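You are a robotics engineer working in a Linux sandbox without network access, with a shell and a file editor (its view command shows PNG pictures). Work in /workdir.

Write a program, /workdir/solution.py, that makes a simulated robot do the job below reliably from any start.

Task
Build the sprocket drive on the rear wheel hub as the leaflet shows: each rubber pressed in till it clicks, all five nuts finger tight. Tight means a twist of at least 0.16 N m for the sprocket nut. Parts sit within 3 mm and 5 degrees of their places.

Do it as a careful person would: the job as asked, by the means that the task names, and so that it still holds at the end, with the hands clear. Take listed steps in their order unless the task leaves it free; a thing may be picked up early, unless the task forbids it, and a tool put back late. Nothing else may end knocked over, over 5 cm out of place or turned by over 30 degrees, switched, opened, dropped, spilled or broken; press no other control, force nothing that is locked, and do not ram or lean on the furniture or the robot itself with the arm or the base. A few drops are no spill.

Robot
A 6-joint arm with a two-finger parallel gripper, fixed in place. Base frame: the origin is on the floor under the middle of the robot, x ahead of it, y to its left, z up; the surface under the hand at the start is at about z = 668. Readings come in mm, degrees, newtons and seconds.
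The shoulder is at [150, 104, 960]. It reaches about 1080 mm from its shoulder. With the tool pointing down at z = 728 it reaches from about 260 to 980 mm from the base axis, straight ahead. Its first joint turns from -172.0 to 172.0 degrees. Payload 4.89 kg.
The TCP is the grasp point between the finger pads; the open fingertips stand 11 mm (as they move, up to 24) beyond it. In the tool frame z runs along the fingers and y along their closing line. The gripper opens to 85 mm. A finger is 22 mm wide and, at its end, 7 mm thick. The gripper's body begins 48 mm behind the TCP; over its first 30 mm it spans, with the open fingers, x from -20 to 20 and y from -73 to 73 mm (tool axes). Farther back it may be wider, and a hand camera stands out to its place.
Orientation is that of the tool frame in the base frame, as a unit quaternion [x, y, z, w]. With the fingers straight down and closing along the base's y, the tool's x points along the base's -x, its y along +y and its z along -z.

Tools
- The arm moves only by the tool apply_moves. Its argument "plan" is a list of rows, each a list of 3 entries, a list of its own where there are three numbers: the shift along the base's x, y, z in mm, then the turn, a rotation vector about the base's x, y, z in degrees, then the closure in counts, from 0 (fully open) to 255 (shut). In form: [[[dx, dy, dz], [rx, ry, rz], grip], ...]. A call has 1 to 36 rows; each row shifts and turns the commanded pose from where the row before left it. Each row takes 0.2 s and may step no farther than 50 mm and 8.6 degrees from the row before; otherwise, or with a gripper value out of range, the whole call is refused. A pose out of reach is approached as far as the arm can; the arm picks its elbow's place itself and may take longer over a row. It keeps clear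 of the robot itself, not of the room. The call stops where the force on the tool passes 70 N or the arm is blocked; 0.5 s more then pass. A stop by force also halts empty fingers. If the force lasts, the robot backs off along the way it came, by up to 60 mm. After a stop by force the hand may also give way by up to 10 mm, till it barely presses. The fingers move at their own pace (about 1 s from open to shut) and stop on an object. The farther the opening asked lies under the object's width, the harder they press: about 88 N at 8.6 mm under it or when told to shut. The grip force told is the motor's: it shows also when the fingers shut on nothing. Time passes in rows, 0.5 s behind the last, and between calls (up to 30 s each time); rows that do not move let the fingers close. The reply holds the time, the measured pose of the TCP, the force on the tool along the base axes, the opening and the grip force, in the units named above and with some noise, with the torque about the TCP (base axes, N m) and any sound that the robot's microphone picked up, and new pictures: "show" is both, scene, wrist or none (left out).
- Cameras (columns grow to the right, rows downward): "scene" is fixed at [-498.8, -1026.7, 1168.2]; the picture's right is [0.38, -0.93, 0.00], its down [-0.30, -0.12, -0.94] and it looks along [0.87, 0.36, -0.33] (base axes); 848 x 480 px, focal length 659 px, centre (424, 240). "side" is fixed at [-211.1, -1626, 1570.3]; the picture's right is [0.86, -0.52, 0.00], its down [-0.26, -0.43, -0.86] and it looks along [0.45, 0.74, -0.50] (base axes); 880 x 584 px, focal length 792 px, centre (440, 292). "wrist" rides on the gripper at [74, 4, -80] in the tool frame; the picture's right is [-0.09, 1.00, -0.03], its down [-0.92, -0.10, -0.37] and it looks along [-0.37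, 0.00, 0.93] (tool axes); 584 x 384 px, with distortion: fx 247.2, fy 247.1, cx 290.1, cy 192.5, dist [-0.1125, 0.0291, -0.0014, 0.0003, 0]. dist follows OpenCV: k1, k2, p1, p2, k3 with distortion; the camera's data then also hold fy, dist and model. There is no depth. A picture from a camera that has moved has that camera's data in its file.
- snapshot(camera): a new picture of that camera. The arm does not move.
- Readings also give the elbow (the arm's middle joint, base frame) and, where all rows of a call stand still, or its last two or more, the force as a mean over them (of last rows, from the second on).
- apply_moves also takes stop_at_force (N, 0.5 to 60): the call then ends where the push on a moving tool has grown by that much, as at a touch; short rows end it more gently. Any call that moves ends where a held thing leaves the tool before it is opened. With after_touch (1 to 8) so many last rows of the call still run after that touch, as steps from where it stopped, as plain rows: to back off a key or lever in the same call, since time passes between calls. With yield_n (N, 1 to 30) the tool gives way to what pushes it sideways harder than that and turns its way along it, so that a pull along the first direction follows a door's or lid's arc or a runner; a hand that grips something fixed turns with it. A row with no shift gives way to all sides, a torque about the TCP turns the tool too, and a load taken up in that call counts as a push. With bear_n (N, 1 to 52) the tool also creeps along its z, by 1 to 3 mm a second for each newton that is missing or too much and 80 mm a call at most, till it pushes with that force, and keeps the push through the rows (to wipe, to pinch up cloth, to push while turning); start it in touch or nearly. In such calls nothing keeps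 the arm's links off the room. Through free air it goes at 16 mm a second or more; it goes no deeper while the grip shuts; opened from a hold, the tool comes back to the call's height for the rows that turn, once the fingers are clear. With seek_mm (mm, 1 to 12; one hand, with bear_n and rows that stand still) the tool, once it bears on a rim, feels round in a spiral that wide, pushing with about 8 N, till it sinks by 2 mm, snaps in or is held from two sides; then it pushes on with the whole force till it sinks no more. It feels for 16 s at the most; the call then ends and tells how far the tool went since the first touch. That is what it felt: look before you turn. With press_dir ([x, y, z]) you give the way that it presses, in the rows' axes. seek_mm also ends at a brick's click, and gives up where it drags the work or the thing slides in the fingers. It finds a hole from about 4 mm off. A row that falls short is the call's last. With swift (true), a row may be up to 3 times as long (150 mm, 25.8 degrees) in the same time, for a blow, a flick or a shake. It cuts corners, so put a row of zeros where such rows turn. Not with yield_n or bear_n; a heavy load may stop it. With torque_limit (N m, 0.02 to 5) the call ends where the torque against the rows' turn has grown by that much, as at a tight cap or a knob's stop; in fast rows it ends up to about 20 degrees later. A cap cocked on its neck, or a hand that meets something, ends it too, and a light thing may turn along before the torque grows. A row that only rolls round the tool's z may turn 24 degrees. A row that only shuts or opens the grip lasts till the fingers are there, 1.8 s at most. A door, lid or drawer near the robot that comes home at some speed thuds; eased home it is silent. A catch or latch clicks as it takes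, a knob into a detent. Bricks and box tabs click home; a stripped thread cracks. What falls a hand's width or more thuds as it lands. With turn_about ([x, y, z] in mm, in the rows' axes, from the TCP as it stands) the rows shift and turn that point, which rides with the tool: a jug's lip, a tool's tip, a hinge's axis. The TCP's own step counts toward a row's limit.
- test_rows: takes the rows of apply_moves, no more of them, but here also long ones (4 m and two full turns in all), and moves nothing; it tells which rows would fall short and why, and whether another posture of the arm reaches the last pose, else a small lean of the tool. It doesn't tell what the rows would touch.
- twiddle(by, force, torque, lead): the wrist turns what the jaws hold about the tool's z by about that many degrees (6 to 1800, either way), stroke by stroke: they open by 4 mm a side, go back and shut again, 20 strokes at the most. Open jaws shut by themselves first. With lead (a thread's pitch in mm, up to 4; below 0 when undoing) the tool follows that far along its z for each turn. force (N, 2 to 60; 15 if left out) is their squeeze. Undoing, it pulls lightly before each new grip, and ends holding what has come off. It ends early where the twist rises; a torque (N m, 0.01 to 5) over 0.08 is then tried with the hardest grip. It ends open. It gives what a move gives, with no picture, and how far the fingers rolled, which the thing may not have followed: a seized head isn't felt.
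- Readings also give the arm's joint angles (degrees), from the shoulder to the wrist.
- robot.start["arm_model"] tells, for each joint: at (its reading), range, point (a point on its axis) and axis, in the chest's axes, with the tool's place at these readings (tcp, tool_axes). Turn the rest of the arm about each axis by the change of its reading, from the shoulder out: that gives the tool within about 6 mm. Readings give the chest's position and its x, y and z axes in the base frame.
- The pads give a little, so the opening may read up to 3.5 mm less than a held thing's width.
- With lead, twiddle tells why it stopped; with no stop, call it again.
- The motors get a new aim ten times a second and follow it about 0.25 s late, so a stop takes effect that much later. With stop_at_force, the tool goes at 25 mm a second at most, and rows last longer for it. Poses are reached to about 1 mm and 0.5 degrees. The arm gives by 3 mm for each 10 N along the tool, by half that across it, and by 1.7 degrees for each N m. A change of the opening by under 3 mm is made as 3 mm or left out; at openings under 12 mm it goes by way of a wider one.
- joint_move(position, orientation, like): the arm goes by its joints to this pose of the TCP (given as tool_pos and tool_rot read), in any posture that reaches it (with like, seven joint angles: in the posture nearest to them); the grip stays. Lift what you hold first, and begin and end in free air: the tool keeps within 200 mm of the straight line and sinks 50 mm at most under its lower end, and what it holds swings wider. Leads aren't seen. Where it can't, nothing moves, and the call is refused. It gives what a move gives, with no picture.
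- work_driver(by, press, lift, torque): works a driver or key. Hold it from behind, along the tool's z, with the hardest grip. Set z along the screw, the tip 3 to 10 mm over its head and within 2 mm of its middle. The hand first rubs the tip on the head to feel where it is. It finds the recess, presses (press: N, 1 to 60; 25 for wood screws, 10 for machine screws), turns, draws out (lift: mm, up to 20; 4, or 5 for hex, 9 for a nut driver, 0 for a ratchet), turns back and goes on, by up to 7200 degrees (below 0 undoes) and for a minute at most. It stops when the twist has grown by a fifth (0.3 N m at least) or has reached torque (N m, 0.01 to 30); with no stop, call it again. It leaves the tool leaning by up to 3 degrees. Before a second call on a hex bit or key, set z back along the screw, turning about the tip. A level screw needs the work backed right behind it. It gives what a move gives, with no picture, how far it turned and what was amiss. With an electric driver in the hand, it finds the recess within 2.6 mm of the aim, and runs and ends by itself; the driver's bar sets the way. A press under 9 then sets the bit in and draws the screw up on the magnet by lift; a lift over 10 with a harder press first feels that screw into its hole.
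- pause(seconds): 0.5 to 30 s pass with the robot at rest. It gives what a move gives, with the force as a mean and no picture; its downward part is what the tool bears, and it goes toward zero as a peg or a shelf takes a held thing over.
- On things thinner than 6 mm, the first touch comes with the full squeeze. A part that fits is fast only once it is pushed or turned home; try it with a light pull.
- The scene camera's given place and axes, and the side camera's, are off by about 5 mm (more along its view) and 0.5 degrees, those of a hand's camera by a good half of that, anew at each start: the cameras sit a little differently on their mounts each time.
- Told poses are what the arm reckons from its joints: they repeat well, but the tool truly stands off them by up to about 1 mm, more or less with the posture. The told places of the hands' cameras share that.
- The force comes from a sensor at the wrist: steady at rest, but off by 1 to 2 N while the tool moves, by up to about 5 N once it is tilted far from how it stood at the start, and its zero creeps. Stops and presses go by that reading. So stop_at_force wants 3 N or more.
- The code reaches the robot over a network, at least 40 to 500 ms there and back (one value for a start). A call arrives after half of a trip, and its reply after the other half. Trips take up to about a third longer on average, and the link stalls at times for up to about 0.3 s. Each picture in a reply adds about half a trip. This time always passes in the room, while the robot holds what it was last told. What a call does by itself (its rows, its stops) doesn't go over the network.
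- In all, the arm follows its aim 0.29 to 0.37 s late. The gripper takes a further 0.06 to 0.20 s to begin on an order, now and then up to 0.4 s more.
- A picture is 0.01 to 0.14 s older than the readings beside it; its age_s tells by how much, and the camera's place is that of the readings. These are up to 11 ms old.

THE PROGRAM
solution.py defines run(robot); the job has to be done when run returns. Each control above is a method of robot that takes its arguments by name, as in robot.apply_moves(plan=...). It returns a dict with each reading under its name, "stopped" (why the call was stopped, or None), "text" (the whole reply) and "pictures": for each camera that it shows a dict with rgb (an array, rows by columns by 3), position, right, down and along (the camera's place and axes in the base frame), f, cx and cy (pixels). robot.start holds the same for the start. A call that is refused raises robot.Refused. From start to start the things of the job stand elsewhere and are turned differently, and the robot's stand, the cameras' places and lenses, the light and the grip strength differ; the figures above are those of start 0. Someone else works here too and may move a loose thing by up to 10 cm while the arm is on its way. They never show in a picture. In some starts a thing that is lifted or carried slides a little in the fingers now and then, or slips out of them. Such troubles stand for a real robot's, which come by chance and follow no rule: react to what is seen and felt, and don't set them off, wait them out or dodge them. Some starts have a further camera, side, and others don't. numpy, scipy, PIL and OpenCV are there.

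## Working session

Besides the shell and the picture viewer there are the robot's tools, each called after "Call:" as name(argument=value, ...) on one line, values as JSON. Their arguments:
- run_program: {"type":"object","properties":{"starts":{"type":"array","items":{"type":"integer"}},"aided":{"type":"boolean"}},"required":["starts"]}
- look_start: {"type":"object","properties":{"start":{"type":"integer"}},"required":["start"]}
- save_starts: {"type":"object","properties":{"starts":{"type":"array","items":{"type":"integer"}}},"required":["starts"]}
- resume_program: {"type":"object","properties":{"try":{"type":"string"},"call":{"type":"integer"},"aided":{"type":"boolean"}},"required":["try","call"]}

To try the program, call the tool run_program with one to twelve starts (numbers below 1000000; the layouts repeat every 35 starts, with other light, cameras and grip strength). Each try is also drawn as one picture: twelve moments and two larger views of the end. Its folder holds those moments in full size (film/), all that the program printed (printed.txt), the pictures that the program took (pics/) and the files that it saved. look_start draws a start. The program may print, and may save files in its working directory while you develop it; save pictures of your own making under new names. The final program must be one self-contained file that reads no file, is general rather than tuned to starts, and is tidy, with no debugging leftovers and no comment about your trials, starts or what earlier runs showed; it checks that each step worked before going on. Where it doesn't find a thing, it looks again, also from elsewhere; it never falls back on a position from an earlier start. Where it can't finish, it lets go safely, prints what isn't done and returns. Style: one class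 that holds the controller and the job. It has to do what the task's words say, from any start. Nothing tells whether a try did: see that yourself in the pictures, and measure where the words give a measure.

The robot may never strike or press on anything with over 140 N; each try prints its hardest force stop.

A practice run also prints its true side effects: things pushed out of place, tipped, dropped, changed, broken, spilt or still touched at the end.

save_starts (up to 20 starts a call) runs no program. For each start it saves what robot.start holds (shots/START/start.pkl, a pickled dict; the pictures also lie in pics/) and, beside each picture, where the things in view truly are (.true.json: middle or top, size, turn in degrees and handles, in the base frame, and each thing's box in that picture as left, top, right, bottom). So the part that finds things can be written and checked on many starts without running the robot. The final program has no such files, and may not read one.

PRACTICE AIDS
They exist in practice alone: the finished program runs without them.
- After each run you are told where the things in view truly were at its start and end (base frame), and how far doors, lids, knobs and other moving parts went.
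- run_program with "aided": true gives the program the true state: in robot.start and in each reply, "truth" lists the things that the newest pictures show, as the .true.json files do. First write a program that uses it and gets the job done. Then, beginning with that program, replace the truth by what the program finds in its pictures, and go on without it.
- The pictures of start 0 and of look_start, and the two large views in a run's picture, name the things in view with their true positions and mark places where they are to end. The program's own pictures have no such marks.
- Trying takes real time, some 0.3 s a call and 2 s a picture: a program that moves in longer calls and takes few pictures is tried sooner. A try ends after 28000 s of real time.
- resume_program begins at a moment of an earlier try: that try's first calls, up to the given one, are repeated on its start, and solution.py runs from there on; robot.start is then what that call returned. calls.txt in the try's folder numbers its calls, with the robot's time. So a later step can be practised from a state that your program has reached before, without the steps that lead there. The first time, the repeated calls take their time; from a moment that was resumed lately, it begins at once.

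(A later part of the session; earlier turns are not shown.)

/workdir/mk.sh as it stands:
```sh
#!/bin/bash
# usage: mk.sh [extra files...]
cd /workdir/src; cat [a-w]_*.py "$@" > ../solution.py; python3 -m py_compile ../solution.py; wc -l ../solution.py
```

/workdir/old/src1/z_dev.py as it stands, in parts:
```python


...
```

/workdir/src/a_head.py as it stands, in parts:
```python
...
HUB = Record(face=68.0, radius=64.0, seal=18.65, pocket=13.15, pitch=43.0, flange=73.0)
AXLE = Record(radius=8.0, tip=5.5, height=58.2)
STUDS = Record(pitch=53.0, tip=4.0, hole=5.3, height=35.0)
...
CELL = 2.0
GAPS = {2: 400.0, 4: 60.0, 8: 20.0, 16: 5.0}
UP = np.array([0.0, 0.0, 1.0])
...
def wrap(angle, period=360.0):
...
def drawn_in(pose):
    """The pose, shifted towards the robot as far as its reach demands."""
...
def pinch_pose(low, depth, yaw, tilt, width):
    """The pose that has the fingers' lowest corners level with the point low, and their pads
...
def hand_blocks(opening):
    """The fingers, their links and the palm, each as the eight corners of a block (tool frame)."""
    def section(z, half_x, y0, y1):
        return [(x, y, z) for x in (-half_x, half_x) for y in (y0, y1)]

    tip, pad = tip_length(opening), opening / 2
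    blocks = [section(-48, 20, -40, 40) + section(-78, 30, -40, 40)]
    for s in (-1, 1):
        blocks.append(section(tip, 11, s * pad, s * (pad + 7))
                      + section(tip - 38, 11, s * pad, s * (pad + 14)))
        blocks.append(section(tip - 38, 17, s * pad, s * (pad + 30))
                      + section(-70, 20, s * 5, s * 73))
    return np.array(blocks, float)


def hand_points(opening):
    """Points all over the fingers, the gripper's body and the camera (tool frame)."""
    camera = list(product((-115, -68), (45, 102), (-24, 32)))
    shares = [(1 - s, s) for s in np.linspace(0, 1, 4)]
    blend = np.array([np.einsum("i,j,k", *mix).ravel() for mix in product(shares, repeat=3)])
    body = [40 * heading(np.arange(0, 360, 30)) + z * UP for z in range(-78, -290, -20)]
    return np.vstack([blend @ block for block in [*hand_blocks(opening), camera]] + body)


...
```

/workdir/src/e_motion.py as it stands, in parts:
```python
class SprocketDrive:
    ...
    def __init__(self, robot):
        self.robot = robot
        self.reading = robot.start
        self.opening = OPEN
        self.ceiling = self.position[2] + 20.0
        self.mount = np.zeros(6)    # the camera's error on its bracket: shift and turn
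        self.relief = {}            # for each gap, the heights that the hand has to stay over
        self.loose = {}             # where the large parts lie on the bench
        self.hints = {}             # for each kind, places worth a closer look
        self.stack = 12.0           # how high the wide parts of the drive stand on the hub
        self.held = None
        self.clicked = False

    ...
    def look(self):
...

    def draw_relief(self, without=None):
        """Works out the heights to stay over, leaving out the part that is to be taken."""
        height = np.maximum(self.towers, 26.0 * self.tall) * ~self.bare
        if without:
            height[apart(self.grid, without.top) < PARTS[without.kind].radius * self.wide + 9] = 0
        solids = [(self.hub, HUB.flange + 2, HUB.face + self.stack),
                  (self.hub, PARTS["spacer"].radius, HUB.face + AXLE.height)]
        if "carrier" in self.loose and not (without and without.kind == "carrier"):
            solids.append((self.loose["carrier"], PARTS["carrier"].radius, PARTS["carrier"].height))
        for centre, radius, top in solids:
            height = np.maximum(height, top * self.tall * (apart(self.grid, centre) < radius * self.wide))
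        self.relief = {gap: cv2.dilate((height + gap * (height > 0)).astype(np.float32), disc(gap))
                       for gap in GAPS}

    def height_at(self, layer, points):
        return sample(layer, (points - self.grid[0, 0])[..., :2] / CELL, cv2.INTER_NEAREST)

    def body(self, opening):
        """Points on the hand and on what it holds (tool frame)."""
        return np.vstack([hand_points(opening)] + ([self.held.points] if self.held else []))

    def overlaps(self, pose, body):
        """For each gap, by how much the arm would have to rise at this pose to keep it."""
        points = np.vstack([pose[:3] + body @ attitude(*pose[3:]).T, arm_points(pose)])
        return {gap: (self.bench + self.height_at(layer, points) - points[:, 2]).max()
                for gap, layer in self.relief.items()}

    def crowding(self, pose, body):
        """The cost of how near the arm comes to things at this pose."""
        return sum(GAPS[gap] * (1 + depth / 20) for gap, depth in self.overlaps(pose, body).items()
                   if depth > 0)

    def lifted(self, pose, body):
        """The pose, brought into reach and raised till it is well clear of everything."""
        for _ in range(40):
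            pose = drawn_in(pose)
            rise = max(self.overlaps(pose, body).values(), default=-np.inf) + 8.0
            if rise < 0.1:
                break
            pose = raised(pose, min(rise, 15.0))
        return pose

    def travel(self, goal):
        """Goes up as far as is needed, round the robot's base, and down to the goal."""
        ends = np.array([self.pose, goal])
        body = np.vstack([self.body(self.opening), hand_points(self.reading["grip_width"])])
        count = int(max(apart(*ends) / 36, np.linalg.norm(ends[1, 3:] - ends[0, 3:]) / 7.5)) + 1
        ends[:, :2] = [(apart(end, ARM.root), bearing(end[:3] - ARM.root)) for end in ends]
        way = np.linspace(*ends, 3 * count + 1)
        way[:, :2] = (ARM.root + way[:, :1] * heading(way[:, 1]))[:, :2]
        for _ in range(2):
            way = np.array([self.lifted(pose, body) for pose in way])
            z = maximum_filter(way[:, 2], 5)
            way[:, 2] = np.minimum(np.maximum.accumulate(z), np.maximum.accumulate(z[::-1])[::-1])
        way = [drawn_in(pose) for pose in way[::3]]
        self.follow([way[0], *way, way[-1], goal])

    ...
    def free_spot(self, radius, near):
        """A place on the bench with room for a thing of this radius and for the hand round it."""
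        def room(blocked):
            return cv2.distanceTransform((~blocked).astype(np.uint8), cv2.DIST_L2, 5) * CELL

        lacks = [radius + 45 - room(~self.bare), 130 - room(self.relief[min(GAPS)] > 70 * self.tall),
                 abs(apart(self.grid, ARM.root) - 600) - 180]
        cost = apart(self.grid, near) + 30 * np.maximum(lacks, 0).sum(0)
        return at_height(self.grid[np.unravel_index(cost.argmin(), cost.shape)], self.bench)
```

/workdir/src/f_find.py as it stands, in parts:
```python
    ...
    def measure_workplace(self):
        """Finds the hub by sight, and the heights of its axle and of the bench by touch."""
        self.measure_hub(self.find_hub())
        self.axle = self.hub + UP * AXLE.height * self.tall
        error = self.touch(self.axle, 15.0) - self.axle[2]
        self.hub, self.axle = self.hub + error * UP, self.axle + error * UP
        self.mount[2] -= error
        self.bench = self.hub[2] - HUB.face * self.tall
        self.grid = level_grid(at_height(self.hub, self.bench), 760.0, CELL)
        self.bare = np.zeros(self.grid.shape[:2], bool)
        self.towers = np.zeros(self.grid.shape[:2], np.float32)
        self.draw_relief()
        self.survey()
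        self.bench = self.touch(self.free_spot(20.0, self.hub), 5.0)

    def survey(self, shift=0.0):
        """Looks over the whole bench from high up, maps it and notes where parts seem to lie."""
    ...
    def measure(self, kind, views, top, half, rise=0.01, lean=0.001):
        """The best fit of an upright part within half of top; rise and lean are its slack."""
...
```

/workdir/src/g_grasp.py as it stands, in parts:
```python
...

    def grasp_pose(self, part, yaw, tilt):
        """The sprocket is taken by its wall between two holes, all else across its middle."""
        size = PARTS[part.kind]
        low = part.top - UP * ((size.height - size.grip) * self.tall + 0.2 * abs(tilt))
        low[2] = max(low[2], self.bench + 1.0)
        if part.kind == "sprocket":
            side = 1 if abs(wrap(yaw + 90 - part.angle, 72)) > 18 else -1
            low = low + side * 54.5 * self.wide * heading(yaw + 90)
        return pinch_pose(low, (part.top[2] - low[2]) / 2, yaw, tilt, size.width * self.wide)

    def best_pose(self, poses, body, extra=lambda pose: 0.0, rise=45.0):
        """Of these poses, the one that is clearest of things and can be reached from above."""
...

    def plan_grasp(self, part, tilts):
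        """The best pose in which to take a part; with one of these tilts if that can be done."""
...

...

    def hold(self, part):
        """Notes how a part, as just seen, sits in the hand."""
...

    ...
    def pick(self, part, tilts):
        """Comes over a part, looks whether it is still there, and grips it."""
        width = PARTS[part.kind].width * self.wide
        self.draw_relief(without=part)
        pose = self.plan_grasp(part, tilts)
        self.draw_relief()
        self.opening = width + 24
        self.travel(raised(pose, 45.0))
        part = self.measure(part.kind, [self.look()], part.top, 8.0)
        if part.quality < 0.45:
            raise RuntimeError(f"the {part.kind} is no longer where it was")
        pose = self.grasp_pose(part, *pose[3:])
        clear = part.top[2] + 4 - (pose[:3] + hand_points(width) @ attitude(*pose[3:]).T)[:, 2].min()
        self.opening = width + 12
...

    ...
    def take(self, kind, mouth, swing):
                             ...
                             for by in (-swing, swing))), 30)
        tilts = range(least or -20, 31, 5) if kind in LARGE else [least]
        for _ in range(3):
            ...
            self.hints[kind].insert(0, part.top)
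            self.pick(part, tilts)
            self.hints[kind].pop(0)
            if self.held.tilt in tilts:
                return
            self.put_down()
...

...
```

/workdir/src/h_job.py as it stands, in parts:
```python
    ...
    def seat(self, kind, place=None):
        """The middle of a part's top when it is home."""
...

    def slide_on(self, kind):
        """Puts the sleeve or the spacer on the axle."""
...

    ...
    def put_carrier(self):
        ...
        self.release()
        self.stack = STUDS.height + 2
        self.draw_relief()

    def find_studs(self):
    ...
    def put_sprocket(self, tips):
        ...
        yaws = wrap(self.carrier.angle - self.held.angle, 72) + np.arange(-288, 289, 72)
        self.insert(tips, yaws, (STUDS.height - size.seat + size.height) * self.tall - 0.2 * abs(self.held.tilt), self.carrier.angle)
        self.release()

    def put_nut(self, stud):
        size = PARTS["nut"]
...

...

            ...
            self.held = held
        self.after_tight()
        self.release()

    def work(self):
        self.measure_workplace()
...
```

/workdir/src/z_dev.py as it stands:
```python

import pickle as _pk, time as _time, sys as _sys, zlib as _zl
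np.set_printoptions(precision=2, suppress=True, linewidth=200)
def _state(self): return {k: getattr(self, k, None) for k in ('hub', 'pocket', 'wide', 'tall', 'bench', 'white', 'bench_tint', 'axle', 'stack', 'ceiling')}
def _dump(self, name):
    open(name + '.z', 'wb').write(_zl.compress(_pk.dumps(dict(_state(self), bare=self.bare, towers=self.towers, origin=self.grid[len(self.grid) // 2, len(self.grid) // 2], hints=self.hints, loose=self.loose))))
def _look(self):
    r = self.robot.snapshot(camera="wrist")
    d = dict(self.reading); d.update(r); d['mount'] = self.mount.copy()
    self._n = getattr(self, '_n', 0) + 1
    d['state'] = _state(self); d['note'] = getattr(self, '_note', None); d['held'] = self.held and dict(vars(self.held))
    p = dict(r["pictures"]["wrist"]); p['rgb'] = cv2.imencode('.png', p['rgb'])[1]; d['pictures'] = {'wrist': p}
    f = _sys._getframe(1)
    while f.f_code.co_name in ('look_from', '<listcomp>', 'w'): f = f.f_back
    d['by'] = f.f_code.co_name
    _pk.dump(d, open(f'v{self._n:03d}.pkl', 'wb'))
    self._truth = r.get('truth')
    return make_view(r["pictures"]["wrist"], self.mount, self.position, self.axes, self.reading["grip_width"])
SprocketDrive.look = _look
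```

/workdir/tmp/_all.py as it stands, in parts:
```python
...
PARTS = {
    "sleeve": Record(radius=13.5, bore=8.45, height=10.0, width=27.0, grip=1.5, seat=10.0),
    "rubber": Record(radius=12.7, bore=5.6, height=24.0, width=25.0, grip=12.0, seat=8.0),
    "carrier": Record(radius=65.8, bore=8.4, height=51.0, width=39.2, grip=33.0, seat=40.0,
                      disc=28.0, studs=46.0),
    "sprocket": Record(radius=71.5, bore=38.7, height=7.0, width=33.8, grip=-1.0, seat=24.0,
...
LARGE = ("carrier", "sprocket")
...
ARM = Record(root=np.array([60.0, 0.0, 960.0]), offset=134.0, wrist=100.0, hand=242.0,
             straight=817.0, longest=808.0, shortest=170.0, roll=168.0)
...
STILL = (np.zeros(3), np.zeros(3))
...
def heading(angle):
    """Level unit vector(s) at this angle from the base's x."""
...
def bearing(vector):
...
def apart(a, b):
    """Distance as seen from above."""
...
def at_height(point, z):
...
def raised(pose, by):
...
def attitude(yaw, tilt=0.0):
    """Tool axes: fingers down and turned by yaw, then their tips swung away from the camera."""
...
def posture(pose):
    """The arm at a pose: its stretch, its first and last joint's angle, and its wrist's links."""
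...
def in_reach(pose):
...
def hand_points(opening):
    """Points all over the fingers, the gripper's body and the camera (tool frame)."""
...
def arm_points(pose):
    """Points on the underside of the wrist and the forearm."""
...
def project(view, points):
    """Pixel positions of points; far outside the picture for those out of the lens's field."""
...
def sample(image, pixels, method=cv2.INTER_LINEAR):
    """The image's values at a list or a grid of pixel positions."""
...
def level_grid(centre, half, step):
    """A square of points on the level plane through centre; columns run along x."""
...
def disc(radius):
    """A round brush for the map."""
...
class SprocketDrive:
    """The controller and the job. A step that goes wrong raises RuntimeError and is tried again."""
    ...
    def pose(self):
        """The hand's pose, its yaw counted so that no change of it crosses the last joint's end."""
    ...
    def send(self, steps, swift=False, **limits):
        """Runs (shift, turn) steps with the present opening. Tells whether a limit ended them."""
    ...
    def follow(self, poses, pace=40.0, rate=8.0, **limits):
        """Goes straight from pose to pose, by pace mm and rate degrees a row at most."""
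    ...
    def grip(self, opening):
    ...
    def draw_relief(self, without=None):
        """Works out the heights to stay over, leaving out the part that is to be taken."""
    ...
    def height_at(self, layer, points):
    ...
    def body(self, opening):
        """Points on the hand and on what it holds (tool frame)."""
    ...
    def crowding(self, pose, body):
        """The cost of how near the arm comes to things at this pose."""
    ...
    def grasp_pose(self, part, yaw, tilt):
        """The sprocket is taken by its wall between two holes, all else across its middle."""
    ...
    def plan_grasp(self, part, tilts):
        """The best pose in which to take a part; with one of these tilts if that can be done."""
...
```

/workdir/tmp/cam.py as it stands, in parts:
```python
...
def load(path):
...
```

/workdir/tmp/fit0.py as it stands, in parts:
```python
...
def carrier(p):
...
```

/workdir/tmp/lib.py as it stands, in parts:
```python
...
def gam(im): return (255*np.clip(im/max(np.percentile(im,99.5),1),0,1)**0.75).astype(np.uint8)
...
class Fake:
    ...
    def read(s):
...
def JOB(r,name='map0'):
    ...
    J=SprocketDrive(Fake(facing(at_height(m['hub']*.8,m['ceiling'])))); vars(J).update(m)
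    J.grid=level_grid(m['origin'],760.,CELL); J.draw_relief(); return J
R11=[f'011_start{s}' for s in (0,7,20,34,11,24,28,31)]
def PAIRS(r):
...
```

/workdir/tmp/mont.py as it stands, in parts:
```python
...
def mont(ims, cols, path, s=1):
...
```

```bash
cd /workdir/tmp && cat > t30.py <<'EOF'
from lib import *
P=pickle.load(open('parts.pkl','rb'))
def worst(J,pose,body):
    pts=np.vstack([pose[:3]+body@attitude(*pose[3:]).T, arm_points(pose)]); s=''
    for gap,layer in J.relief.items():
        d=J.bench+J.height_at(layer,pts)-pts[:,2]; i=d.argmax()
        if d[i]>0:
            return f'gap{gap} d{d[i]:.0f} '+(str(body[i].round()) if i<len(body) else f'arm{(i-len(body))//130}')+f' z{pts[i,2]-J.bench:.0f} hub{apart(pts[i],J.hub):.0f}'
    return 'free'
for r in R11:
    J=JOB(r,'map1'); print(r,round(J.wide,2),round(J.tall,2))
    for q in P[r]:
        k=q.kind
        J.stack=37 if k in('nut','spacer','sprocket') else 12
        lo=J.loose
        if J.stack>20: J.loose={}
        J.draw_relief(q); J.loose=lo; t0=time.time()
        g=J.plan_grasp(q,range(-20,31,5) if k in LARGE else [0]); body=hand_points(PARTS[k].width*J.wide+12); c=J.crowding(g,body)
        if c>30 or g[4]:
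            first, step = {"carrier": (0, 36), "sprocket": (18, 36), "nut": (30, 60)}.get(k, (0, 12))
            p0=[J.grasp_pose(q,y,0) for y in q.angle+first+np.arange(-360,360,step)]; p0=[p for p in p0 if in_reach(p) and in_reach(raised(p,45))]
            g0=min(p0,key=lambda p:J.crowding(p,body)) if p0 else None
            print(f'  {k} R{apart(q.top,ARM.root):.0f} h{apart(q.top,J.hub):.0f} roll {posture(g).roll:.0f} tilt {g[4]:.0f} c{c:.0f}',worst(J,g,body),'| t0:',worst(J,g0,body) if p0 else 'unreach',f'{time.time()-t0:.1f}s')
EOF
time python3 t30.py
```

```text
011_start0 1.02 0.97
  nut R658 h239 roll -0 tilt 25 c0 free | t0: gap2 d6 [-115.   45.   32.] z-6 hub156 0.1s
  nut R663 h287 roll -137 tilt 10 c0 free | t0: gap2 d6 [-115.   45.   32.] z-6 hub393 0.1s
  sleeve R713 h317 roll 33 tilt 10 c0 free | t0: gap2 d7 [-115.   45.   32.] z-7 hub439 0.3s
  nut R800 h146 roll -148 tilt 25 c9 gap16 d14 [-68.  45.  32.] z27 hub162 | t0: gap2 d6 [-115.   45.   32.] z-6 hub216 0.1s
  sprocket R1028 h197 roll 4 tilt 30 c975 gap2 d20 [ 11. -28.  21.] z8 hub212 | t0: unreach 0.1s
  nut R993 h291 roll -33 tilt 25 c9 gap16 d14 [-68. 102.  32.] z27 hub230 | t0: unreach 0.0s
  spacer R924 h332 roll -60 tilt 10 c0 free | t0: unreach 0.2s
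  nut R507 h337 roll -129 tilt 10 c0 free | t0: gap2 d6 [-115.   45.   32.] z-6 hub409 0.1s
  rubber R737 h184 roll 136 tilt 0 c65 gap8 d30 [-84. 102.  32.] z3 hub107 | t0: gap8 d30 [-99. 102.  32.] z3 hub176 0.3s
011_start7 1.07 1.1
  nut R602 h266 roll 32 tilt 10 c0 free | t0: gap2 d6 [-115.   45.   32.] z-6 hub386 0.1s
  nut R598 h216 roll 104 tilt 10 c0 free | t0: gap2 d6 [-115.   45.   32.] z-6 hub340 0.1s
  nut R689 h141 roll -97 tilt 35 c6 gap16 d5 [-68.  45.  32.] z40 hub120 | t0: gap2 d6 [-115.   45.   32.] z-6 hub244 0.1s
  spacer R601 h191 roll 108 tilt 10 c10 gap16 d20 [-68. 102.  13.] z25 hub169 | t0: gap2 d6 [-115.   45.   32.] z-6 hub256 0.3s
  nut R498 h423 roll 47 tilt 10 c0 free | t0: gap2 d6 [-115.   45.   32.] z-6 hub452 0.1s
  rubber R853 h121 roll -89 tilt 0 c70 gap8 d32 [-115.   45.   32.] z5 hub226 | t0: gap8 d32 [-115.   45.   32.] z5 hub226 0.3s
  nut R894 h136 roll 97 tilt 10 c1033 gap2 d21 [-84.  83.  32.] z9 hub171 | t0: gap2 d37 [-115.   45.   32.] z-6 hub133 0.1s
  sprocket R989 h207 roll -28 tilt 30 c12 gap16 d28 [ -4. -24.  21.] z17 hub265 | t0: unreach 0.1s
  sleeve R878 h331 roll -27 tilt 10 c0 free | t0: gap2 d7 [-115.   45.   32.] z-7 hub355 0.3s
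011_start20 1.0 0.92
  nut R732 h234 roll 94 tilt 10 c0 free | t0: gap2 d6 [-115.   45.   32.] z-6 hub356 0.1s
  nut R782 h173 roll -165 tilt 10 c0 free | t0: gap2 d6 [-115.   45.   32.] z-6 hub190 0.1s
  nut R619 h227 roll -149 tilt 10 c0 free | t0: gap2 d6 [-115.   45.   32.] z-6 hub347 0.1s
  spacer R723 h318 roll -27 tilt 10 c0 free | t0: gap2 d7 [-115.   45.   32.] z-7 hub441 0.3s
  nut R875 h283 roll 123 tilt 10 c6 gap16 d2 [ 17. -44. -15.] z38 hub233 | t0: gap2 d6 [-115.   45.   32.] z-6 hub378 0.1s
  sprocket R916 h206 roll 99 tilt 15 c542 gap2 d1 [-84.  45.  32.] z24 hub253 | t0: gap2 d13 [-11.  23.  22.] z13 hub225 0.1s
  sleeve R833 h119 roll -88 tilt 25 c860 gap2 d14 [ 20.  13. -48.] z62 hub75 | t0: gap2 d23 [11. 24. 22.] z2 hub100 0.3s
011_start34 1.11 1.03
  nut R660 h191 roll -80 tilt 10 c6 gap16 d5 [ 17.  45. -15.] z38 hub240 | t0: gap2 d6 [-115.   45.   32.] z-6 hub248 0.1s
  nut R565 h281 roll 118 tilt 10 c12 gap16 d29 [ 11. -15.  11.] z14 hub285 | t0: gap2 d6 [-115.   45.   32.] z-6 hub267 0.1s
  nut R611 h256 roll 157 tilt 10 c0 free | t0: gap2 d6 [-115.   45.   32.] z-6 hub379 0.1s
  sleeve R705 h352 roll -26 tilt 10 c0 free | t0: gap2 d7 [-115.   45.   32.] z-7 hub433 0.3s
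  nut R832 h204 roll -16 tilt 10 c0 free | t0: gap2 d6 [-115.   45.   32.] z-6 hub278 0.1s
  nut R862 h131 roll 87 tilt 0 c877 gap2 d13 [ 11. -25.  11.] z15 hub115 | t0: gap2 d13 [ 11. -25.  11.] z15 hub115 0.1s
  sprocket R1044 h221 roll -19 tilt 45 c675 gap2 d6 [ 11. -29.  -4.] z23 hub270 | t0: unreach 0.1s
  spacer R514 h377 roll 12 tilt 10 c0 free | t0: gap2 d6 [-115.   45.   32.] z-6 hub457 0.3s
011_start11 1.03 1.15
  nut R712 h220 roll 145 tilt 5 c0 free | t0: gap2 d6 [-115.   45.   32.] z-6 hub188 0.1s
  spacer R650 h221 roll 25 tilt 10 c0 free | t0: gap2 d6 [-115.   45.   32.] z-6 hub128 0.3s
  nut R546 h256 roll 17 tilt 5 c12 gap16 d30 [-11.  24.  11.] z16 hub240 | t0: gap2 d6 [-115.   45.   32.] z-6 hub133 0.1s
  nut R586 h212 roll -126 tilt 5 c7 gap16 d7 [ 17. -35. -15.] z39 hub172 | t0: gap2 d6 [-115.   45.   32.] z-6 hub315 0.1s
  sleeve R648 h150 roll -164 tilt 10 c9 gap16 d17 [ 20. -73. -70.] z91 hub90 | t0: gap2 d7 [-115.   45.   32.] z-7 hub272 0.3s
  rubber R705 h98 roll -157 tilt -10 c1006 gap2 d17 [  4. -21.  23.] z15 hub90 | t0: gap2 d41 [ 17. -19. -15.] z53 hub78 0.3s
  nut R586 h246 roll -142 tilt 5 c0 free | t0: gap2 d6 [-115.   45.   32.] z-6 hub369 0.1s
  nut R854 h279 roll 44 tilt 30 c11 gap16 d23 [ 11. -15.  -2.] z23 hub269 | t0: gap2 d6 [-115.   45.   32.] z-6 hub286 0.1s
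  sprocket R797 h157 roll 128 tilt 20 c38 gap8 d9 [-68.  45.  32.] z29 hub279 | t0: gap8 d22 [ 11. -23.  21.] z16 hub225 0.1s
  carrier R949 h277 roll 15 tilt 15 c0 free | t0: unreach 0.1s
011_start24 0.93 1.04
  nut R707 h163 roll -150 tilt 10 c0 free | t0: gap2 d6 [-115.   45.   32.] z-6 hub286 0.1s
  nut R664 h195 roll 75 tilt 10 c0 free | t0: gap2 d6 [-115.   45.   32.] z-6 hub304 0.1s
  rubber R738 h121 roll -117 tilt 0 c175 gap4 d17 [ 18. -56. -33.] z70 hub73 | t0: gap4 d17 [ 18. -56. -33.] z70 hub73 0.3s
  rubber R745 h142 roll 135 tilt 0 c56 gap8 d22 [-11.  25.  23.] z13 hub119 | t0: gap8 d22 [-11.  25.  23.] z13 hub119 0.3s
  nut R937 h147 roll -89 tilt 35 c1668 gap2 d45 [-115.   45.   32.] z67 hub241 | t0: unreach 0.0s
  sprocket R1020 h185 roll 21 tilt 25 c976 gap2 d20 [ 11. -24.  22.] z9 hub177 | t0: unreach 0.1s
  nut R886 h163 roll 63 tilt 25 c14 gap16 d35 [ -4. -14.  23.] z8 hub173 | t0: gap2 d35 [-115.   45.   32.] z-6 hub273 0.1s
  sleeve R890 h199 roll -120 tilt 15 c9 gap16 d18 [-115.   45.   32.] z25 hub91 | t0: gap2 d7 [-115.   45.   32.] z-7 hub113 0.3s
  nut R924 h274 roll 52 tilt 25 c7 gap16 d9 [-84.  45.  32.] z34 hub357 | t0: unreach 0.0s
  spacer R860 h285 roll -85 tilt 10 c0 free | t0: gap2 d6 [-115.   45.   32.] z-6 hub350 0.3s
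011_start28 1.01 1.13
  nut R729 h144 roll -105 tilt 25 c10 gap16 d18 [-68.  64.  32.] z27 hub131 | t0: gap2 d25 [ -7.  73. -70.] z96 hub76 0.1s
  spacer R552 h253 roll 123 tilt 10 c0 free | t0: gap2 d6 [-115.   45.   32.] z-6 hub369 0.3s
  rubber R778 h103 roll -123 tilt 0 c76 gap8 d28 [ 18.  28. -34.] z71 hub83 | t0: gap8 d28 [ 18.  28. -34.] z71 hub83 0.3s
  nut R704 h246 roll 72 tilt 5 c0 free | t0: gap2 d6 [-115.   45.   32.] z-6 hub366 0.1s
  nut R805 h224 roll 109 tilt 5 c7 gap16 d6 [ 17. -15. -15.] z39 hub200 | t0: gap2 d6 [-115.   45.   32.] z-6 hub345 0.1s
  nut R816 h181 roll 121 tilt 5 c0 free | t0: gap2 d6 [-115.   45.   32.] z-6 hub295 0.1s
  nut R903 h254 roll -58 tilt 30 c8 gap16 d12 [-68.  45.  32.] z33 hub200 | t0: unreach 0.0s
  sleeve R799 h406 roll -24 tilt 10 c0 free | t0: gap2 d7 [-115.   45.   32.] z-7 hub528 0.3s
  sprocket R1009 h251 roll 9 tilt 25 c154 gap4 d11 [ 11. -23.   9.] z22 hub266 | t0: unreach 0.1s
011_start31 1.06 1.14
  nut R662 h213 roll 66 tilt 5 c0 free | t0: gap2 d6 [-115.   45.   32.] z-6 hub334 0.1s
  sleeve R751 h124 roll 112 tilt 10 c152 gap4 d7 [ 27. -13. -68.] z88 hub82 | t0: gap2 d7 [-115.   45.   32.] z-7 hub247 0.3s
  nut R649 h162 roll -65 tilt 25 c10 gap16 d19 [-68. 102.  32.] z27 hub230 | t0: gap2 d6 [-115.   45.   32.] z-6 hub261 0.1s
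  spacer R579 h249 roll 110 tilt 10 c15 gap16 d40 [-11. -19.  23.] z6 hub269 | t0: gap2 d6 [-115.   45.   32.] z-6 hub359 0.3s
  nut R968 h157 roll 119 tilt -25 c1858 gap2 d56 [-19. -64. -52.] z66 hub81 | t0: unreach 0.0s
  nut R920 h127 roll 36 tilt 5 c1273 gap2 d32 [-68. 102.  32.] z0 hub235 | t0: unreach 0.0s
  sprocket R911 h222 roll 110 tilt 20 c31 gap8 d4 [-84.  45.  32.] z34 hub272 | t0: gap2 d16 [-11.  24.  21.] z16 hub251 0.1s
  nut R805 h384 roll -80 tilt 5 c0 free | t0: gap2 d6 [-115.   45.   32.] z-6 hub438 0.1s
real	0m32.129s
user	0m31.308s
sys	0m0.287s
```

```bash
cd /workdir && sed -i 's/camera = list(product((-115, -68), (45, 102), (-24, 32)))/camera = list(product((45, 102), (-24, 32), (-115, -68)))/' src/a_head.py && cd tmp && time python3 t30.py
```

```text
011_start0 1.02 0.97
  sprocket R1028 h197 roll 154 tilt -30 c44 gap8 d11 [-35. -20. -98.] z99 hub84 | t0: unreach 0.1s
  nut R993 h291 roll 147 tilt -25 c0 free | t0: unreach 0.0s
  spacer R924 h332 roll -22 tilt 5 c0 free | t0: unreach 0.2s
011_start7 1.07 1.1
  rubber R853 h121 roll -41 tilt 0 c48 gap8 d10 [-11. -29.  10.] z27 hub124 | t0: gap8 d10 [-11. -29.  10.] z27 hub124 0.3s
  nut R894 h136 roll -83 tilt -10 c860 gap2 d13 [ 64.  32. -68.] z104 hub79 | t0: gap2 d24 [ 64. -24. -68.] z94 hub67 0.1s
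  sprocket R989 h207 roll -28 tilt 25 c11 gap16 d25 [-11. -24.  21.] z20 hub269 | t0: unreach 0.1s
011_start20 1.0 0.92
011_start34 1.11 1.03
  nut R862 h131 roll -98 tilt 15 c192 gap4 d23 [-11.  22.  23.] z7 hub114 | t0: gap2 d13 [-11.  25.  11.] z15 hub115 0.1s
  sprocket R1044 h221 roll 161 tilt -45 c675 gap2 d6 [-11.  29.  -4.] z23 hub270 | t0: unreach 0.1s
011_start11 1.03 1.15
  rubber R705 h98 roll -3 tilt 20 c237 gap4 d16 [-11.  19.  23.] z18 hub92 | t0: gap2 d17 [-11.  19.  23.] z15 hub88 0.3s
  carrier R949 h277 roll 15 tilt 15 c0 free | t0: unreach 0.1s
011_start24 0.93 1.04
  nut R937 h147 roll 94 tilt -25 c983 gap2 d18 [11. 16. 23.] z11 hub168 | t0: unreach 0.1s
  sprocket R1020 h185 roll -159 tilt -25 c976 gap2 d20 [-11.  24.  22.] z9 hub177 | t0: unreach 0.1s
  nut R924 h274 roll 51 tilt 5 c0 free | t0: unreach 0.0s
011_start28 1.01 1.13
  spacer R552 h253 roll -45 tilt -10 c0 free | t0: gap4 d6 arm0 z268 hub413 0.3s
  rubber R778 h103 roll 69 tilt 0 c61 gap8 d23 [-11.  19.  23.] z15 hub94 | t0: gap8 d23 [-11.  19.  23.] z15 hub94 0.3s
  nut R903 h254 roll 6 tilt 5 c0 free | t0: unreach 0.0s
  sprocket R1009 h251 roll 9 tilt 25 c154 gap4 d11 [ 11. -23.   9.] z22 hub266 | t0: unreach 0.1s
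011_start31 1.06 1.14
  nut R968 h157 roll 2 tilt 15 c1849 gap2 d56 [102. -24. -68.] z66 hub34 | t0: unreach 0.0s
  nut R920 h127 roll 81 tilt -45 c115 gap8 d66 [ 18. -54. -33.] z62 hub86 | t0: unreach 0.0s
real	0m31.067s
user	0m30.629s
sys	0m0.254s
```

```bash
cd /workdir/tmp && cat > t31.py <<'EOF'
from lib import *
P=pickle.load(open('parts.pkl','rb'))
ims=[]
for r,k,R in [('011_start7','nut',894),('011_start24','nut',937),('011_start31','nut',968),('011_start34','sprocket',1044)]:
    J=JOB(r,'map1'); q=min([q for q in P[r] if q.kind==k],key=lambda q:abs(apart(q.top,ARM.root)-R))
    p,vs=min(PAIRS(r),key=lambda pv:apart(pv[0],q.top))
    g=level_grid(at_height(q.top,J.bench),150,1.0)
    J.stack=37; J.draw_relief(q)
    h=J.height_at(J.relief[2],g)
    for v in vs: ims.append(gam(sample(v.rgb,project(v,g))))
    m=cv2.applyColorMap(np.clip(h*1.5,0,255).astype(np.uint8),cv2.COLORMAP_JET)[...,::-1].copy()
    d=heading(bearing(ARM.root-q.top))[:2]; cv2.arrowedLine(m,(150,150),tuple((150+60*d).astype(int)),(255,255,255))
    ims.append(m)
mont(ims,6,'m.png',0.9)
EOF
python3 t31.py
```

```text
(no output)
```

View /workdir/tmp/m.png

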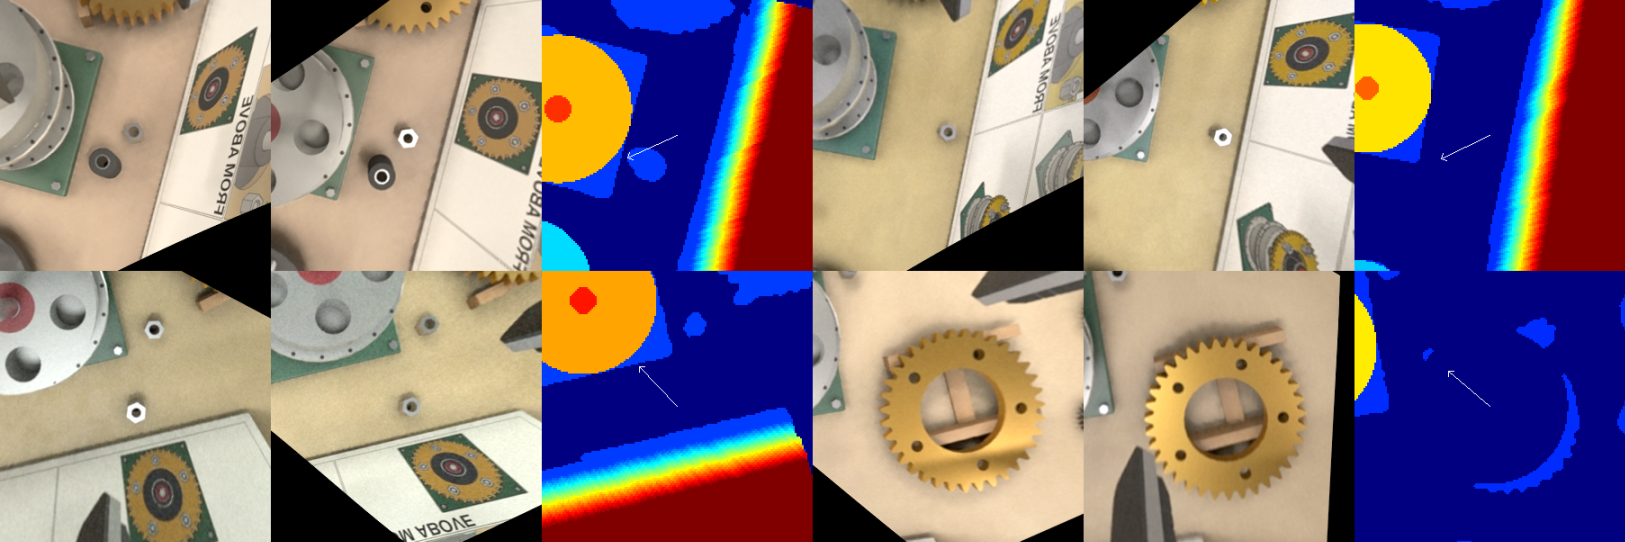

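```bash
cd /workdir && python3 - <<'EOF'
import re
def sub(f,a,b,n=1):
    s=open(f).read(); assert s.count(a)>=1,(f,a); open(f,'w').write(s.replace(a,b) if n==0 else s.replace(a,b,n))
sub('src/a_head.py','''                      + section(tip - 38, 11, s * pad, s * (pad + 14)))
        blocks.append(section(tip - 38, 17, s * pad, s * (pad + 30))
                      + section(-70, 20, s * 5, s * 73))''','''                      + section(tip - 38, 11, s * pad, s * (pad + 14)))
        blocks.append(section(tip - 38, 17, s * pad, s * (pad + 28))
                      + section(-70, 20, s * 5, s * (64 + 0.22 * pad)))''')
sub('src/e_motion.py','''        self.relief = {}            # for each gap, the heights that the hand has to stay over
''','''        self.relief = []            # for each gap, the heights that the hand has to stay over
        self.airway = None          # the heights to stay over on the way from place to place
''')
sub('src/e_motion.py','''        self.stack = 12.0           # how high the wide parts of the drive stand on the hub
''','''        self.built = []             # top and radius of the hub and of each part on it
''')
s=open('src/e_motion.py').read()
a=s.index('    def draw_relief'); b=s.index('    def travel')
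s=s[:a]+'''    def draw_relief(self, without=None):
        """Works out the heights to stay over, leaving out the part that is to be taken."""
        height = np.maximum(self.towers, 26.0 * self.tall) * ~self.bare
        solids = self.built + [(top, PARTS[kind].radius * self.wide) for kind, top in self.loose.items()
                               if not (without and without.kind == kind)]
        if without:
            height[apart(self.grid, without.top) < 1.12 * PARTS[without.kind].radius * self.wide + 8] = 0
        for top, radius in solids:
            height = np.maximum(height, (top[2] - self.bench) * (apart(self.grid, top) < radius + 1))
        self.relief = [cv2.dilate((height + gap * (height > 0)).astype(np.float32), disc(gap))
                       for gap in GAPS]
        self.airway = np.maximum(self.relief[-1] + 8, np.float32(55.0 * self.tall))

    def height_at(self, layer, points):
        return sample(layer, (points - self.grid[0, 0])[..., :2] / CELL, cv2.INTER_NEAREST)

    def body(self, opening):
        """Points on the hand and on what it holds (tool frame)."""
        return np.vstack([hand_points(opening)] + ([self.held.points] if self.held else []))

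    def overlaps(self, pose, body, layers):
        """For each map of heights, by how much the arm would have to rise to stay over it."""
        points = np.vstack([pose[:3] + body @ attitude(*pose[3:]).T, arm_points(pose)])
        return [(self.bench + self.height_at(layer, points) - points[:, 2]).max() for layer in layers]

    def crowding(self, pose, body):
        """The cost of how near the arm comes to things at this pose."""
        depths = self.overlaps(pose, body, self.relief)
        return sum(cost * (1 + depth / 20) for cost, depth in zip(GAPS.values(), depths) if depth > 0)

    def lifted(self, pose, body):
        """The pose, brought into reach and raised till it is well clear of everything."""
        for _ in range(40):
            pose = drawn_in(pose)
            rise = 0.0 if self.airway is None else self.overlaps(pose, body, [self.airway])[0]
            if rise < 0.1:
                break
            pose = raised(pose, min(rise, 15.0))
        return pose

'''+s[b:]
s=s.replace('self.relief[min(GAPS)]','self.relief[0]')
open('src/e_motion.py','w').write(s)
sub('src/f_find.py','''        self.draw_relief()
        self.survey()''','''        self.built = [(self.hub, HUB.flange * self.wide), (self.axle, AXLE.radius * self.wide)]
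        self.draw_relief()
        self.survey()''')
s=open('src/g_grasp.py').read()
a=s.index('    def grasp_pose'); b=s.index('    def best_pose')
s=s[:a]+'''    def grasp_pose(self, part, yaw, tilt, aside=0.0):
        """The pose for a grip across a part's middle, or so far aside of it along the closing line."""
        size = PARTS[part.kind]
        low = part.top - UP * ((size.height - size.grip) * self.tall + 0.2 * abs(tilt))
        low = at_height(low + aside * heading(yaw + 90), max(low[2], self.bench + 1.0))
        return pinch_pose(low, (part.top[2] - low[2]) / 2, yaw, tilt, size.width * self.wide)

'''+s[b:]
a=s.index('    def plan_grasp'); b=s.index('    def hold')
s=s[:a]+'''    def suits(self, part, pose, tilts):
        """Whether a part taken in this pose can go straight to its place."""
        return pose[4] in tilts and (part.kind != "nut" or abs(wrap(pose[3] - part.angle - 30, 60)) < 5)

    def plan_grasp(self, part, tilts):
        """The best pose in which to take a part. The sprocket is taken by its wall."""
        def awkwardness(pose):
            slant_of_view = max(pose[4] - 23.0, 0.0)
            return 0.4 * abs(pose[4]) + slant_of_view + 35.0 * (not self.suits(part, pose, tilts))

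        asides = 54.5 * self.wide * np.array([-1, 1] if part.kind == "sprocket" else [0])
        choices = product(part.angle + np.arange(-360, 360, 10), range(-45, 46, 5), asides)
        poses = [self.grasp_pose(part, *choice) for choice in choices]
        return self.best_pose(poses, hand_points(PARTS[part.kind].width * self.wide + 12), awkwardness)

'''+s[b:]
s=s.replace('''        part = self.measure(part.kind, [self.look()], part.top, 8.0)
        if part.quality < 0.45:
            raise RuntimeError(f"the {part.kind} is no longer where it was")
        pose = self.grasp_pose(part, *pose[3:])
''','''        before, part = part, self.measure(part.kind, [self.look()], part.top, 8.0)
        if part.quality < 0.45:
            raise RuntimeError(f"the {part.kind} is no longer where it was")
        pose[:3] += part.top - before.top
''')
s=s.replace('''        self.draw_relief(without=part)

    def release''','''        self.draw_relief(without=part)
        return self.suits(part, pose, tilts)

    def release''')
s=s.replace('''            self.pick(part, tilts)
            self.hints[kind].pop(0)
            if self.held.tilt in tilts:
''','''            suits = self.pick(part, tilts)
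            self.hints[kind].pop(0)
            if suits:
''')
open('src/g_grasp.py','w').write(s)
sub('src/h_job.py','''        self.stack = STUDS.height + 2
        self.draw_relief()
''','''        self.note_built("carrier")
''')
sub('src/h_job.py','''    def slide_on(''','''    def note_built(self, kind, place=None):
        self.built.append((self.seat(kind, place), PARTS[kind].radius * self.wide))
        self.draw_relief()

    def slide_on(''')
sub('src/h_job.py','''* self.tall)
        self.release()

    def put_rubber''','''* self.tall)
        self.release()
        self.note_built(kind)

    def put_rubber''')
sub('src/h_job.py','''* self.tall)
        self.release()

    def press(''','''* self.tall)
        self.release()
        self.note_built("rubber", pocket)

    def press(''')
sub('src/h_job.py','''self.carrier.angle)
        self.release()
''','''self.carrier.angle)
        self.release()
        self.note_built("sprocket")
''')
sub('src/h_job.py','''        self.after_tight()
        self.release()
''','''        self.after_tight()
        self.release()
        self.note_built("nut", stud)
''')
sub('tmp/lib.py','J.grid=level_grid(m[\'origin\'],760.,CELL);','J.grid=level_grid(m[\'origin\'],760.,CELL); J.built=[(J.hub,HUB.flange*J.wide),(J.axle,AXLE.radius*J.wide)];')
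EOF
cat > tmp/ed.py <<'EOF'
def sub(f,a,b):
    f='/workdir/src/'+f if '/' not in f else f
    s=open(f).read(); assert s.count(a)==1,(f,s.count(a),a); open(f,'w').write(s.replace(a,b))
def between(f,a,b,new):
    f='/workdir/src/'+f
    s=open(f).read(); i=s.index(a); j=s.index(b,i+1) if b else len(s); open(f,'w').write(s[:i]+new+s[j:])
EOF
cd tmp && cat > t30.py <<'EOF'
from lib import *
P=pickle.load(open('parts.pkl','rb'))
def worst(J,pose,body):
    pts=np.vstack([pose[:3]+body@attitude(*pose[3:]).T, arm_points(pose)]); s=''
    for gap,layer in zip(GAPS,J.relief):
        d=J.bench+J.height_at(layer,pts)-pts[:,2]; i=d.argmax()
        if d[i]>0:
            return f'gap{gap} d{d[i]:.0f} '+(str(body[i].round()) if i<len(body) else f'arm{(i-len(body))//130}')+f' z{pts[i,2]-J.bench:.0f} hub{apart(pts[i],J.hub):.0f}'
    return 'free'
for r in R11:
    J=JOB(r,'map1'); print(r,round(J.wide,2),round(J.tall,2)); b0=list(J.built); lo=J.loose
    for q in P[r]:
      k=q.kind
      for late in ([1,0] if k in('nut','spacer','sprocket') else [0]):
        J.built=b0+[(J.seat('rubber'),56*J.wide)]+late*[(J.seat('sprocket'),71.5*J.wide),(J.seat('nut'),62*J.wide)]
        J.loose={} if late else lo
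        J.draw_relief(q); t0=time.time(); tl=range(-20,31,5) if k in LARGE else [0]
        g=J.plan_grasp(q,tl); body=hand_points(PARTS[k].width*J.wide+12); c=J.crowding(g,body)
        if c>30 or g[4]:
            print(f'  {k} late{late} R{apart(q.top,ARM.root):.0f} h{apart(q.top,J.hub):.0f} roll {posture(g).roll:.0f} tilt {g[4]:.0f} suits {J.suits(q,g,tl)} c{c:.0f}',worst(J,g,body),f'{time.time()-t0:.1f}s')
        if c<100: break
EOF
time python3 t30.py
```

```text
011_start0 1.02 0.97
  sprocket late1 R1028 h197 roll -145 tilt -30 suits False c0 free 0.4s
  nut late1 R993 h291 roll -12 tilt 20 suits False c0 free 0.2s
  spacer late1 R924 h332 roll -18 tilt 5 suits False c0 free 0.3s
011_start7 1.07 1.1
  nut late1 R894 h136 roll -95 tilt -5 suits False c684 gap2 d5 [ 64.  32. -68.] z99 hub78 0.3s
  sprocket late1 R989 h207 roll -124 tilt -15 suits True c0 free 0.4s
011_start20 1.0 0.92
011_start34 1.11 1.03
  sprocket late1 R1044 h221 roll -150 tilt -35 suits False c6 gap16 d5 arm0 z140 hub21 0.3s
011_start11 1.03 1.15
  rubber late0 R705 h98 roll -5 tilt 20 suits False c220 gap4 d16 [-11.  19.  23.] z18 hub93 0.4s
  carrier late0 R949 h277 roll 21 tilt 15 suits True c0 free 0.2s
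011_start24 0.93 1.04
  nut late1 R937 h147 roll 138 tilt -25 suits False c62 gap8 d24 [ 11. -16.  23.] z11 hub166 0.2s
  sprocket late1 R1020 h185 roll -148 tilt -25 suits False c0 free 0.4s
  nut late1 R924 h274 roll -0 tilt 5 suits False c0 free 0.3s
011_start28 1.01 1.13
  spacer late1 R552 h253 roll -47 tilt -10 suits False c0 free 0.4s
  nut late1 R903 h254 roll -15 tilt 5 suits False c0 free 0.3s
  sprocket late1 R1009 h251 roll -1 tilt 25 suits True c0 free 0.4s
011_start31 1.06 1.14
  nut late1 R968 h157 roll 140 tilt -20 suits False c36 gap8 d2 [102. -24. -68.] z126 hub213 0.2s
  nut late1 R920 h127 roll 81 tilt -45 suits False c64 gap8 d21 [ 11. -22.  23.] z17 hub102 0.2s
real	0m56.649s
user	0m55.813s
sys	0m0.352s
```

```bash
cd /workdir
cd tmp && python3 - <<'EOF'
from ed import *
sub('g_grasp.py','range(least or -20, 31, 5)','range(least or -35, 31, 5)')
open('/workdir/src/z_dev.py','w').write('''

import pickle as _pk, time as _time, sys as _sys, zlib as _zl
np.set_printoptions(precision=2, suppress=True, linewidth=200)
_NAMES={'sleeve':'distance sleeve','rubber':'cush rubber','nut':'sprocket nut','spacer':'wheel spacer','carrier':'sprocket carrier','sprocket':'rear sprocket'}
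def _log(*a): print(*a, file=open('log.txt', 'a'))
def _state(self): return {k: getattr(self, k, None) for k in ('hub', 'pocket', 'wide', 'tall', 'bench', 'white', 'bench_tint', 'axle', 'built', 'ceiling')}
def _dump(self, name):
    open(name + '.z', 'wb').write(_zl.compress(_pk.dumps(dict(_state(self), bare=self.bare, towers=self.towers, origin=self.grid[len(self.grid) // 2, len(self.grid) // 2], hints=self.hints, loose=self.loose))))
def _chain():
    f, names = _sys._getframe(2), []
    while f and f.f_code.co_name not in ('work', 'attempt', 'run'):
        if f.f_code.co_name[0] not in '<_' and f.f_code.co_name not in ('send', 'look_from'): names.append(f.f_code.co_name)
        f = f.f_back
    return '>'.join(names[::-1])
class _Spy:
    def __init__(s, robot, job): s.r, s.job, s.n = robot, job, 0
    def __getattr__(s, k):
        a = getattr(s.r, k)
        if k in ('start', 'Refused', 'test_rows'): return a
        def _call(**kw):
            r = a(**kw); J = s.job; s.n += 1
            if k == 'snapshot':
                J._n = getattr(J, '_n', 0) + 1
                d = dict(J.reading); d.update(r); d['mount'] = J.mount.copy(); d['state'] = _state(J); d['held'] = J.held and dict(vars(J.held)); d['by'] = _chain()
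                d['pictures'] = {c: dict(p, rgb=cv2.imencode('.png', p['rgb'])[1]) for c, p in r['pictures'].items()}
                _pk.dump(d, open(f'v{J._n:03d}.pkl', 'wb')); J._truth = r.get('truth')
                _log(f'   look v{J._n:03d}', d['by'])
                return r
            skip = ('stopped','text','clock','tool_pos','tool_rot','wrist_force','ft_torque','grip_width','finger_force','joint angles','elbow','chest position','chest axes','truth','pictures',"joints allow a turn about the tool's z of", 'mean force')
            j = r['joint angles']
            _log(f"{s.n} t{r['clock']:.0f} {_chain()} d{np.array(r['tool_pos']) - getattr(J, 'hub', 0)} j{j[-1]} F{r['wrist_force']} T{r['ft_torque']} w{r['grip_width']} f{r['finger_force']}", ('STOP ' + r['stopped'][:90]) if r['stopped'] else '', {k: v for k, v in r.items() if k not in skip and not k.startswith('stop')} or '')
            return r
        return _call
def _wrap(name, after):
    old = getattr(SprocketDrive, name)
    def _w(self, *a, **k):
        out = old(self, *a, **k); after(self, out, *a); return out
    setattr(SprocketDrive, name, _w)
def _init(self, out, robot):
    self.robot = _Spy(robot, self); self._truth = None
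    if 'truth' in robot.start: _pk.dump(robot.start['truth'], open('truth.pkl', 'wb'))
def _measured(self, p, kind, *a):
    L = [t for t in self._truth or [] if t['name'] == _NAMES[kind]]; s = ''
    if L:
        t = min(L, key=lambda t: apart(t['centre'], p.top)); s = f"err{p.top - UP * PARTS[kind].height * self.tall / 2 - t['centre']} yaw{t['yaw']} tilt{t.get('tilt')}"
    _log(f'   measure {kind} q{p.quality:.2f} d{p.top - self.hub} a{p.angle:.1f} lean{p.lean}', s)
_wrap('__init__', _init); _wrap('measure', _measured)
_wrap('survey', lambda self, *a: (_dump(self, f'map{self._n:03d}'), _log('   survey', self.hub, self.wide, self.tall, self.bench, self.mount)))
''')
open('/workdir/src/y_exp.py','w').write('''

def _after_tight(self):
    self._k = getattr(self, '_k', 0) + 1
    held = self.held
    self.release(); z = self.reading['ft_torque'][2]
    if self.reading['joint angles'][-1] > 60: self.follow([self.pose + [0, 0, 0, 120, 0]])
    self.grip(0)
    for k in range(40):
        self.send([(np.zeros(3), -UP * (1.0 if k < 15 else 2.0)), STILL, STILL])
        if abs(self.reading['ft_torque'][2] - z) > (0.3 if self._k < 4 else 3): break
    self.held = held
SprocketDrive.after_tight = _after_tight
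''')
EOF
cd .. && ./mk.sh y_exp.py z_dev.py
```

```text
1224 ../solution.py
```

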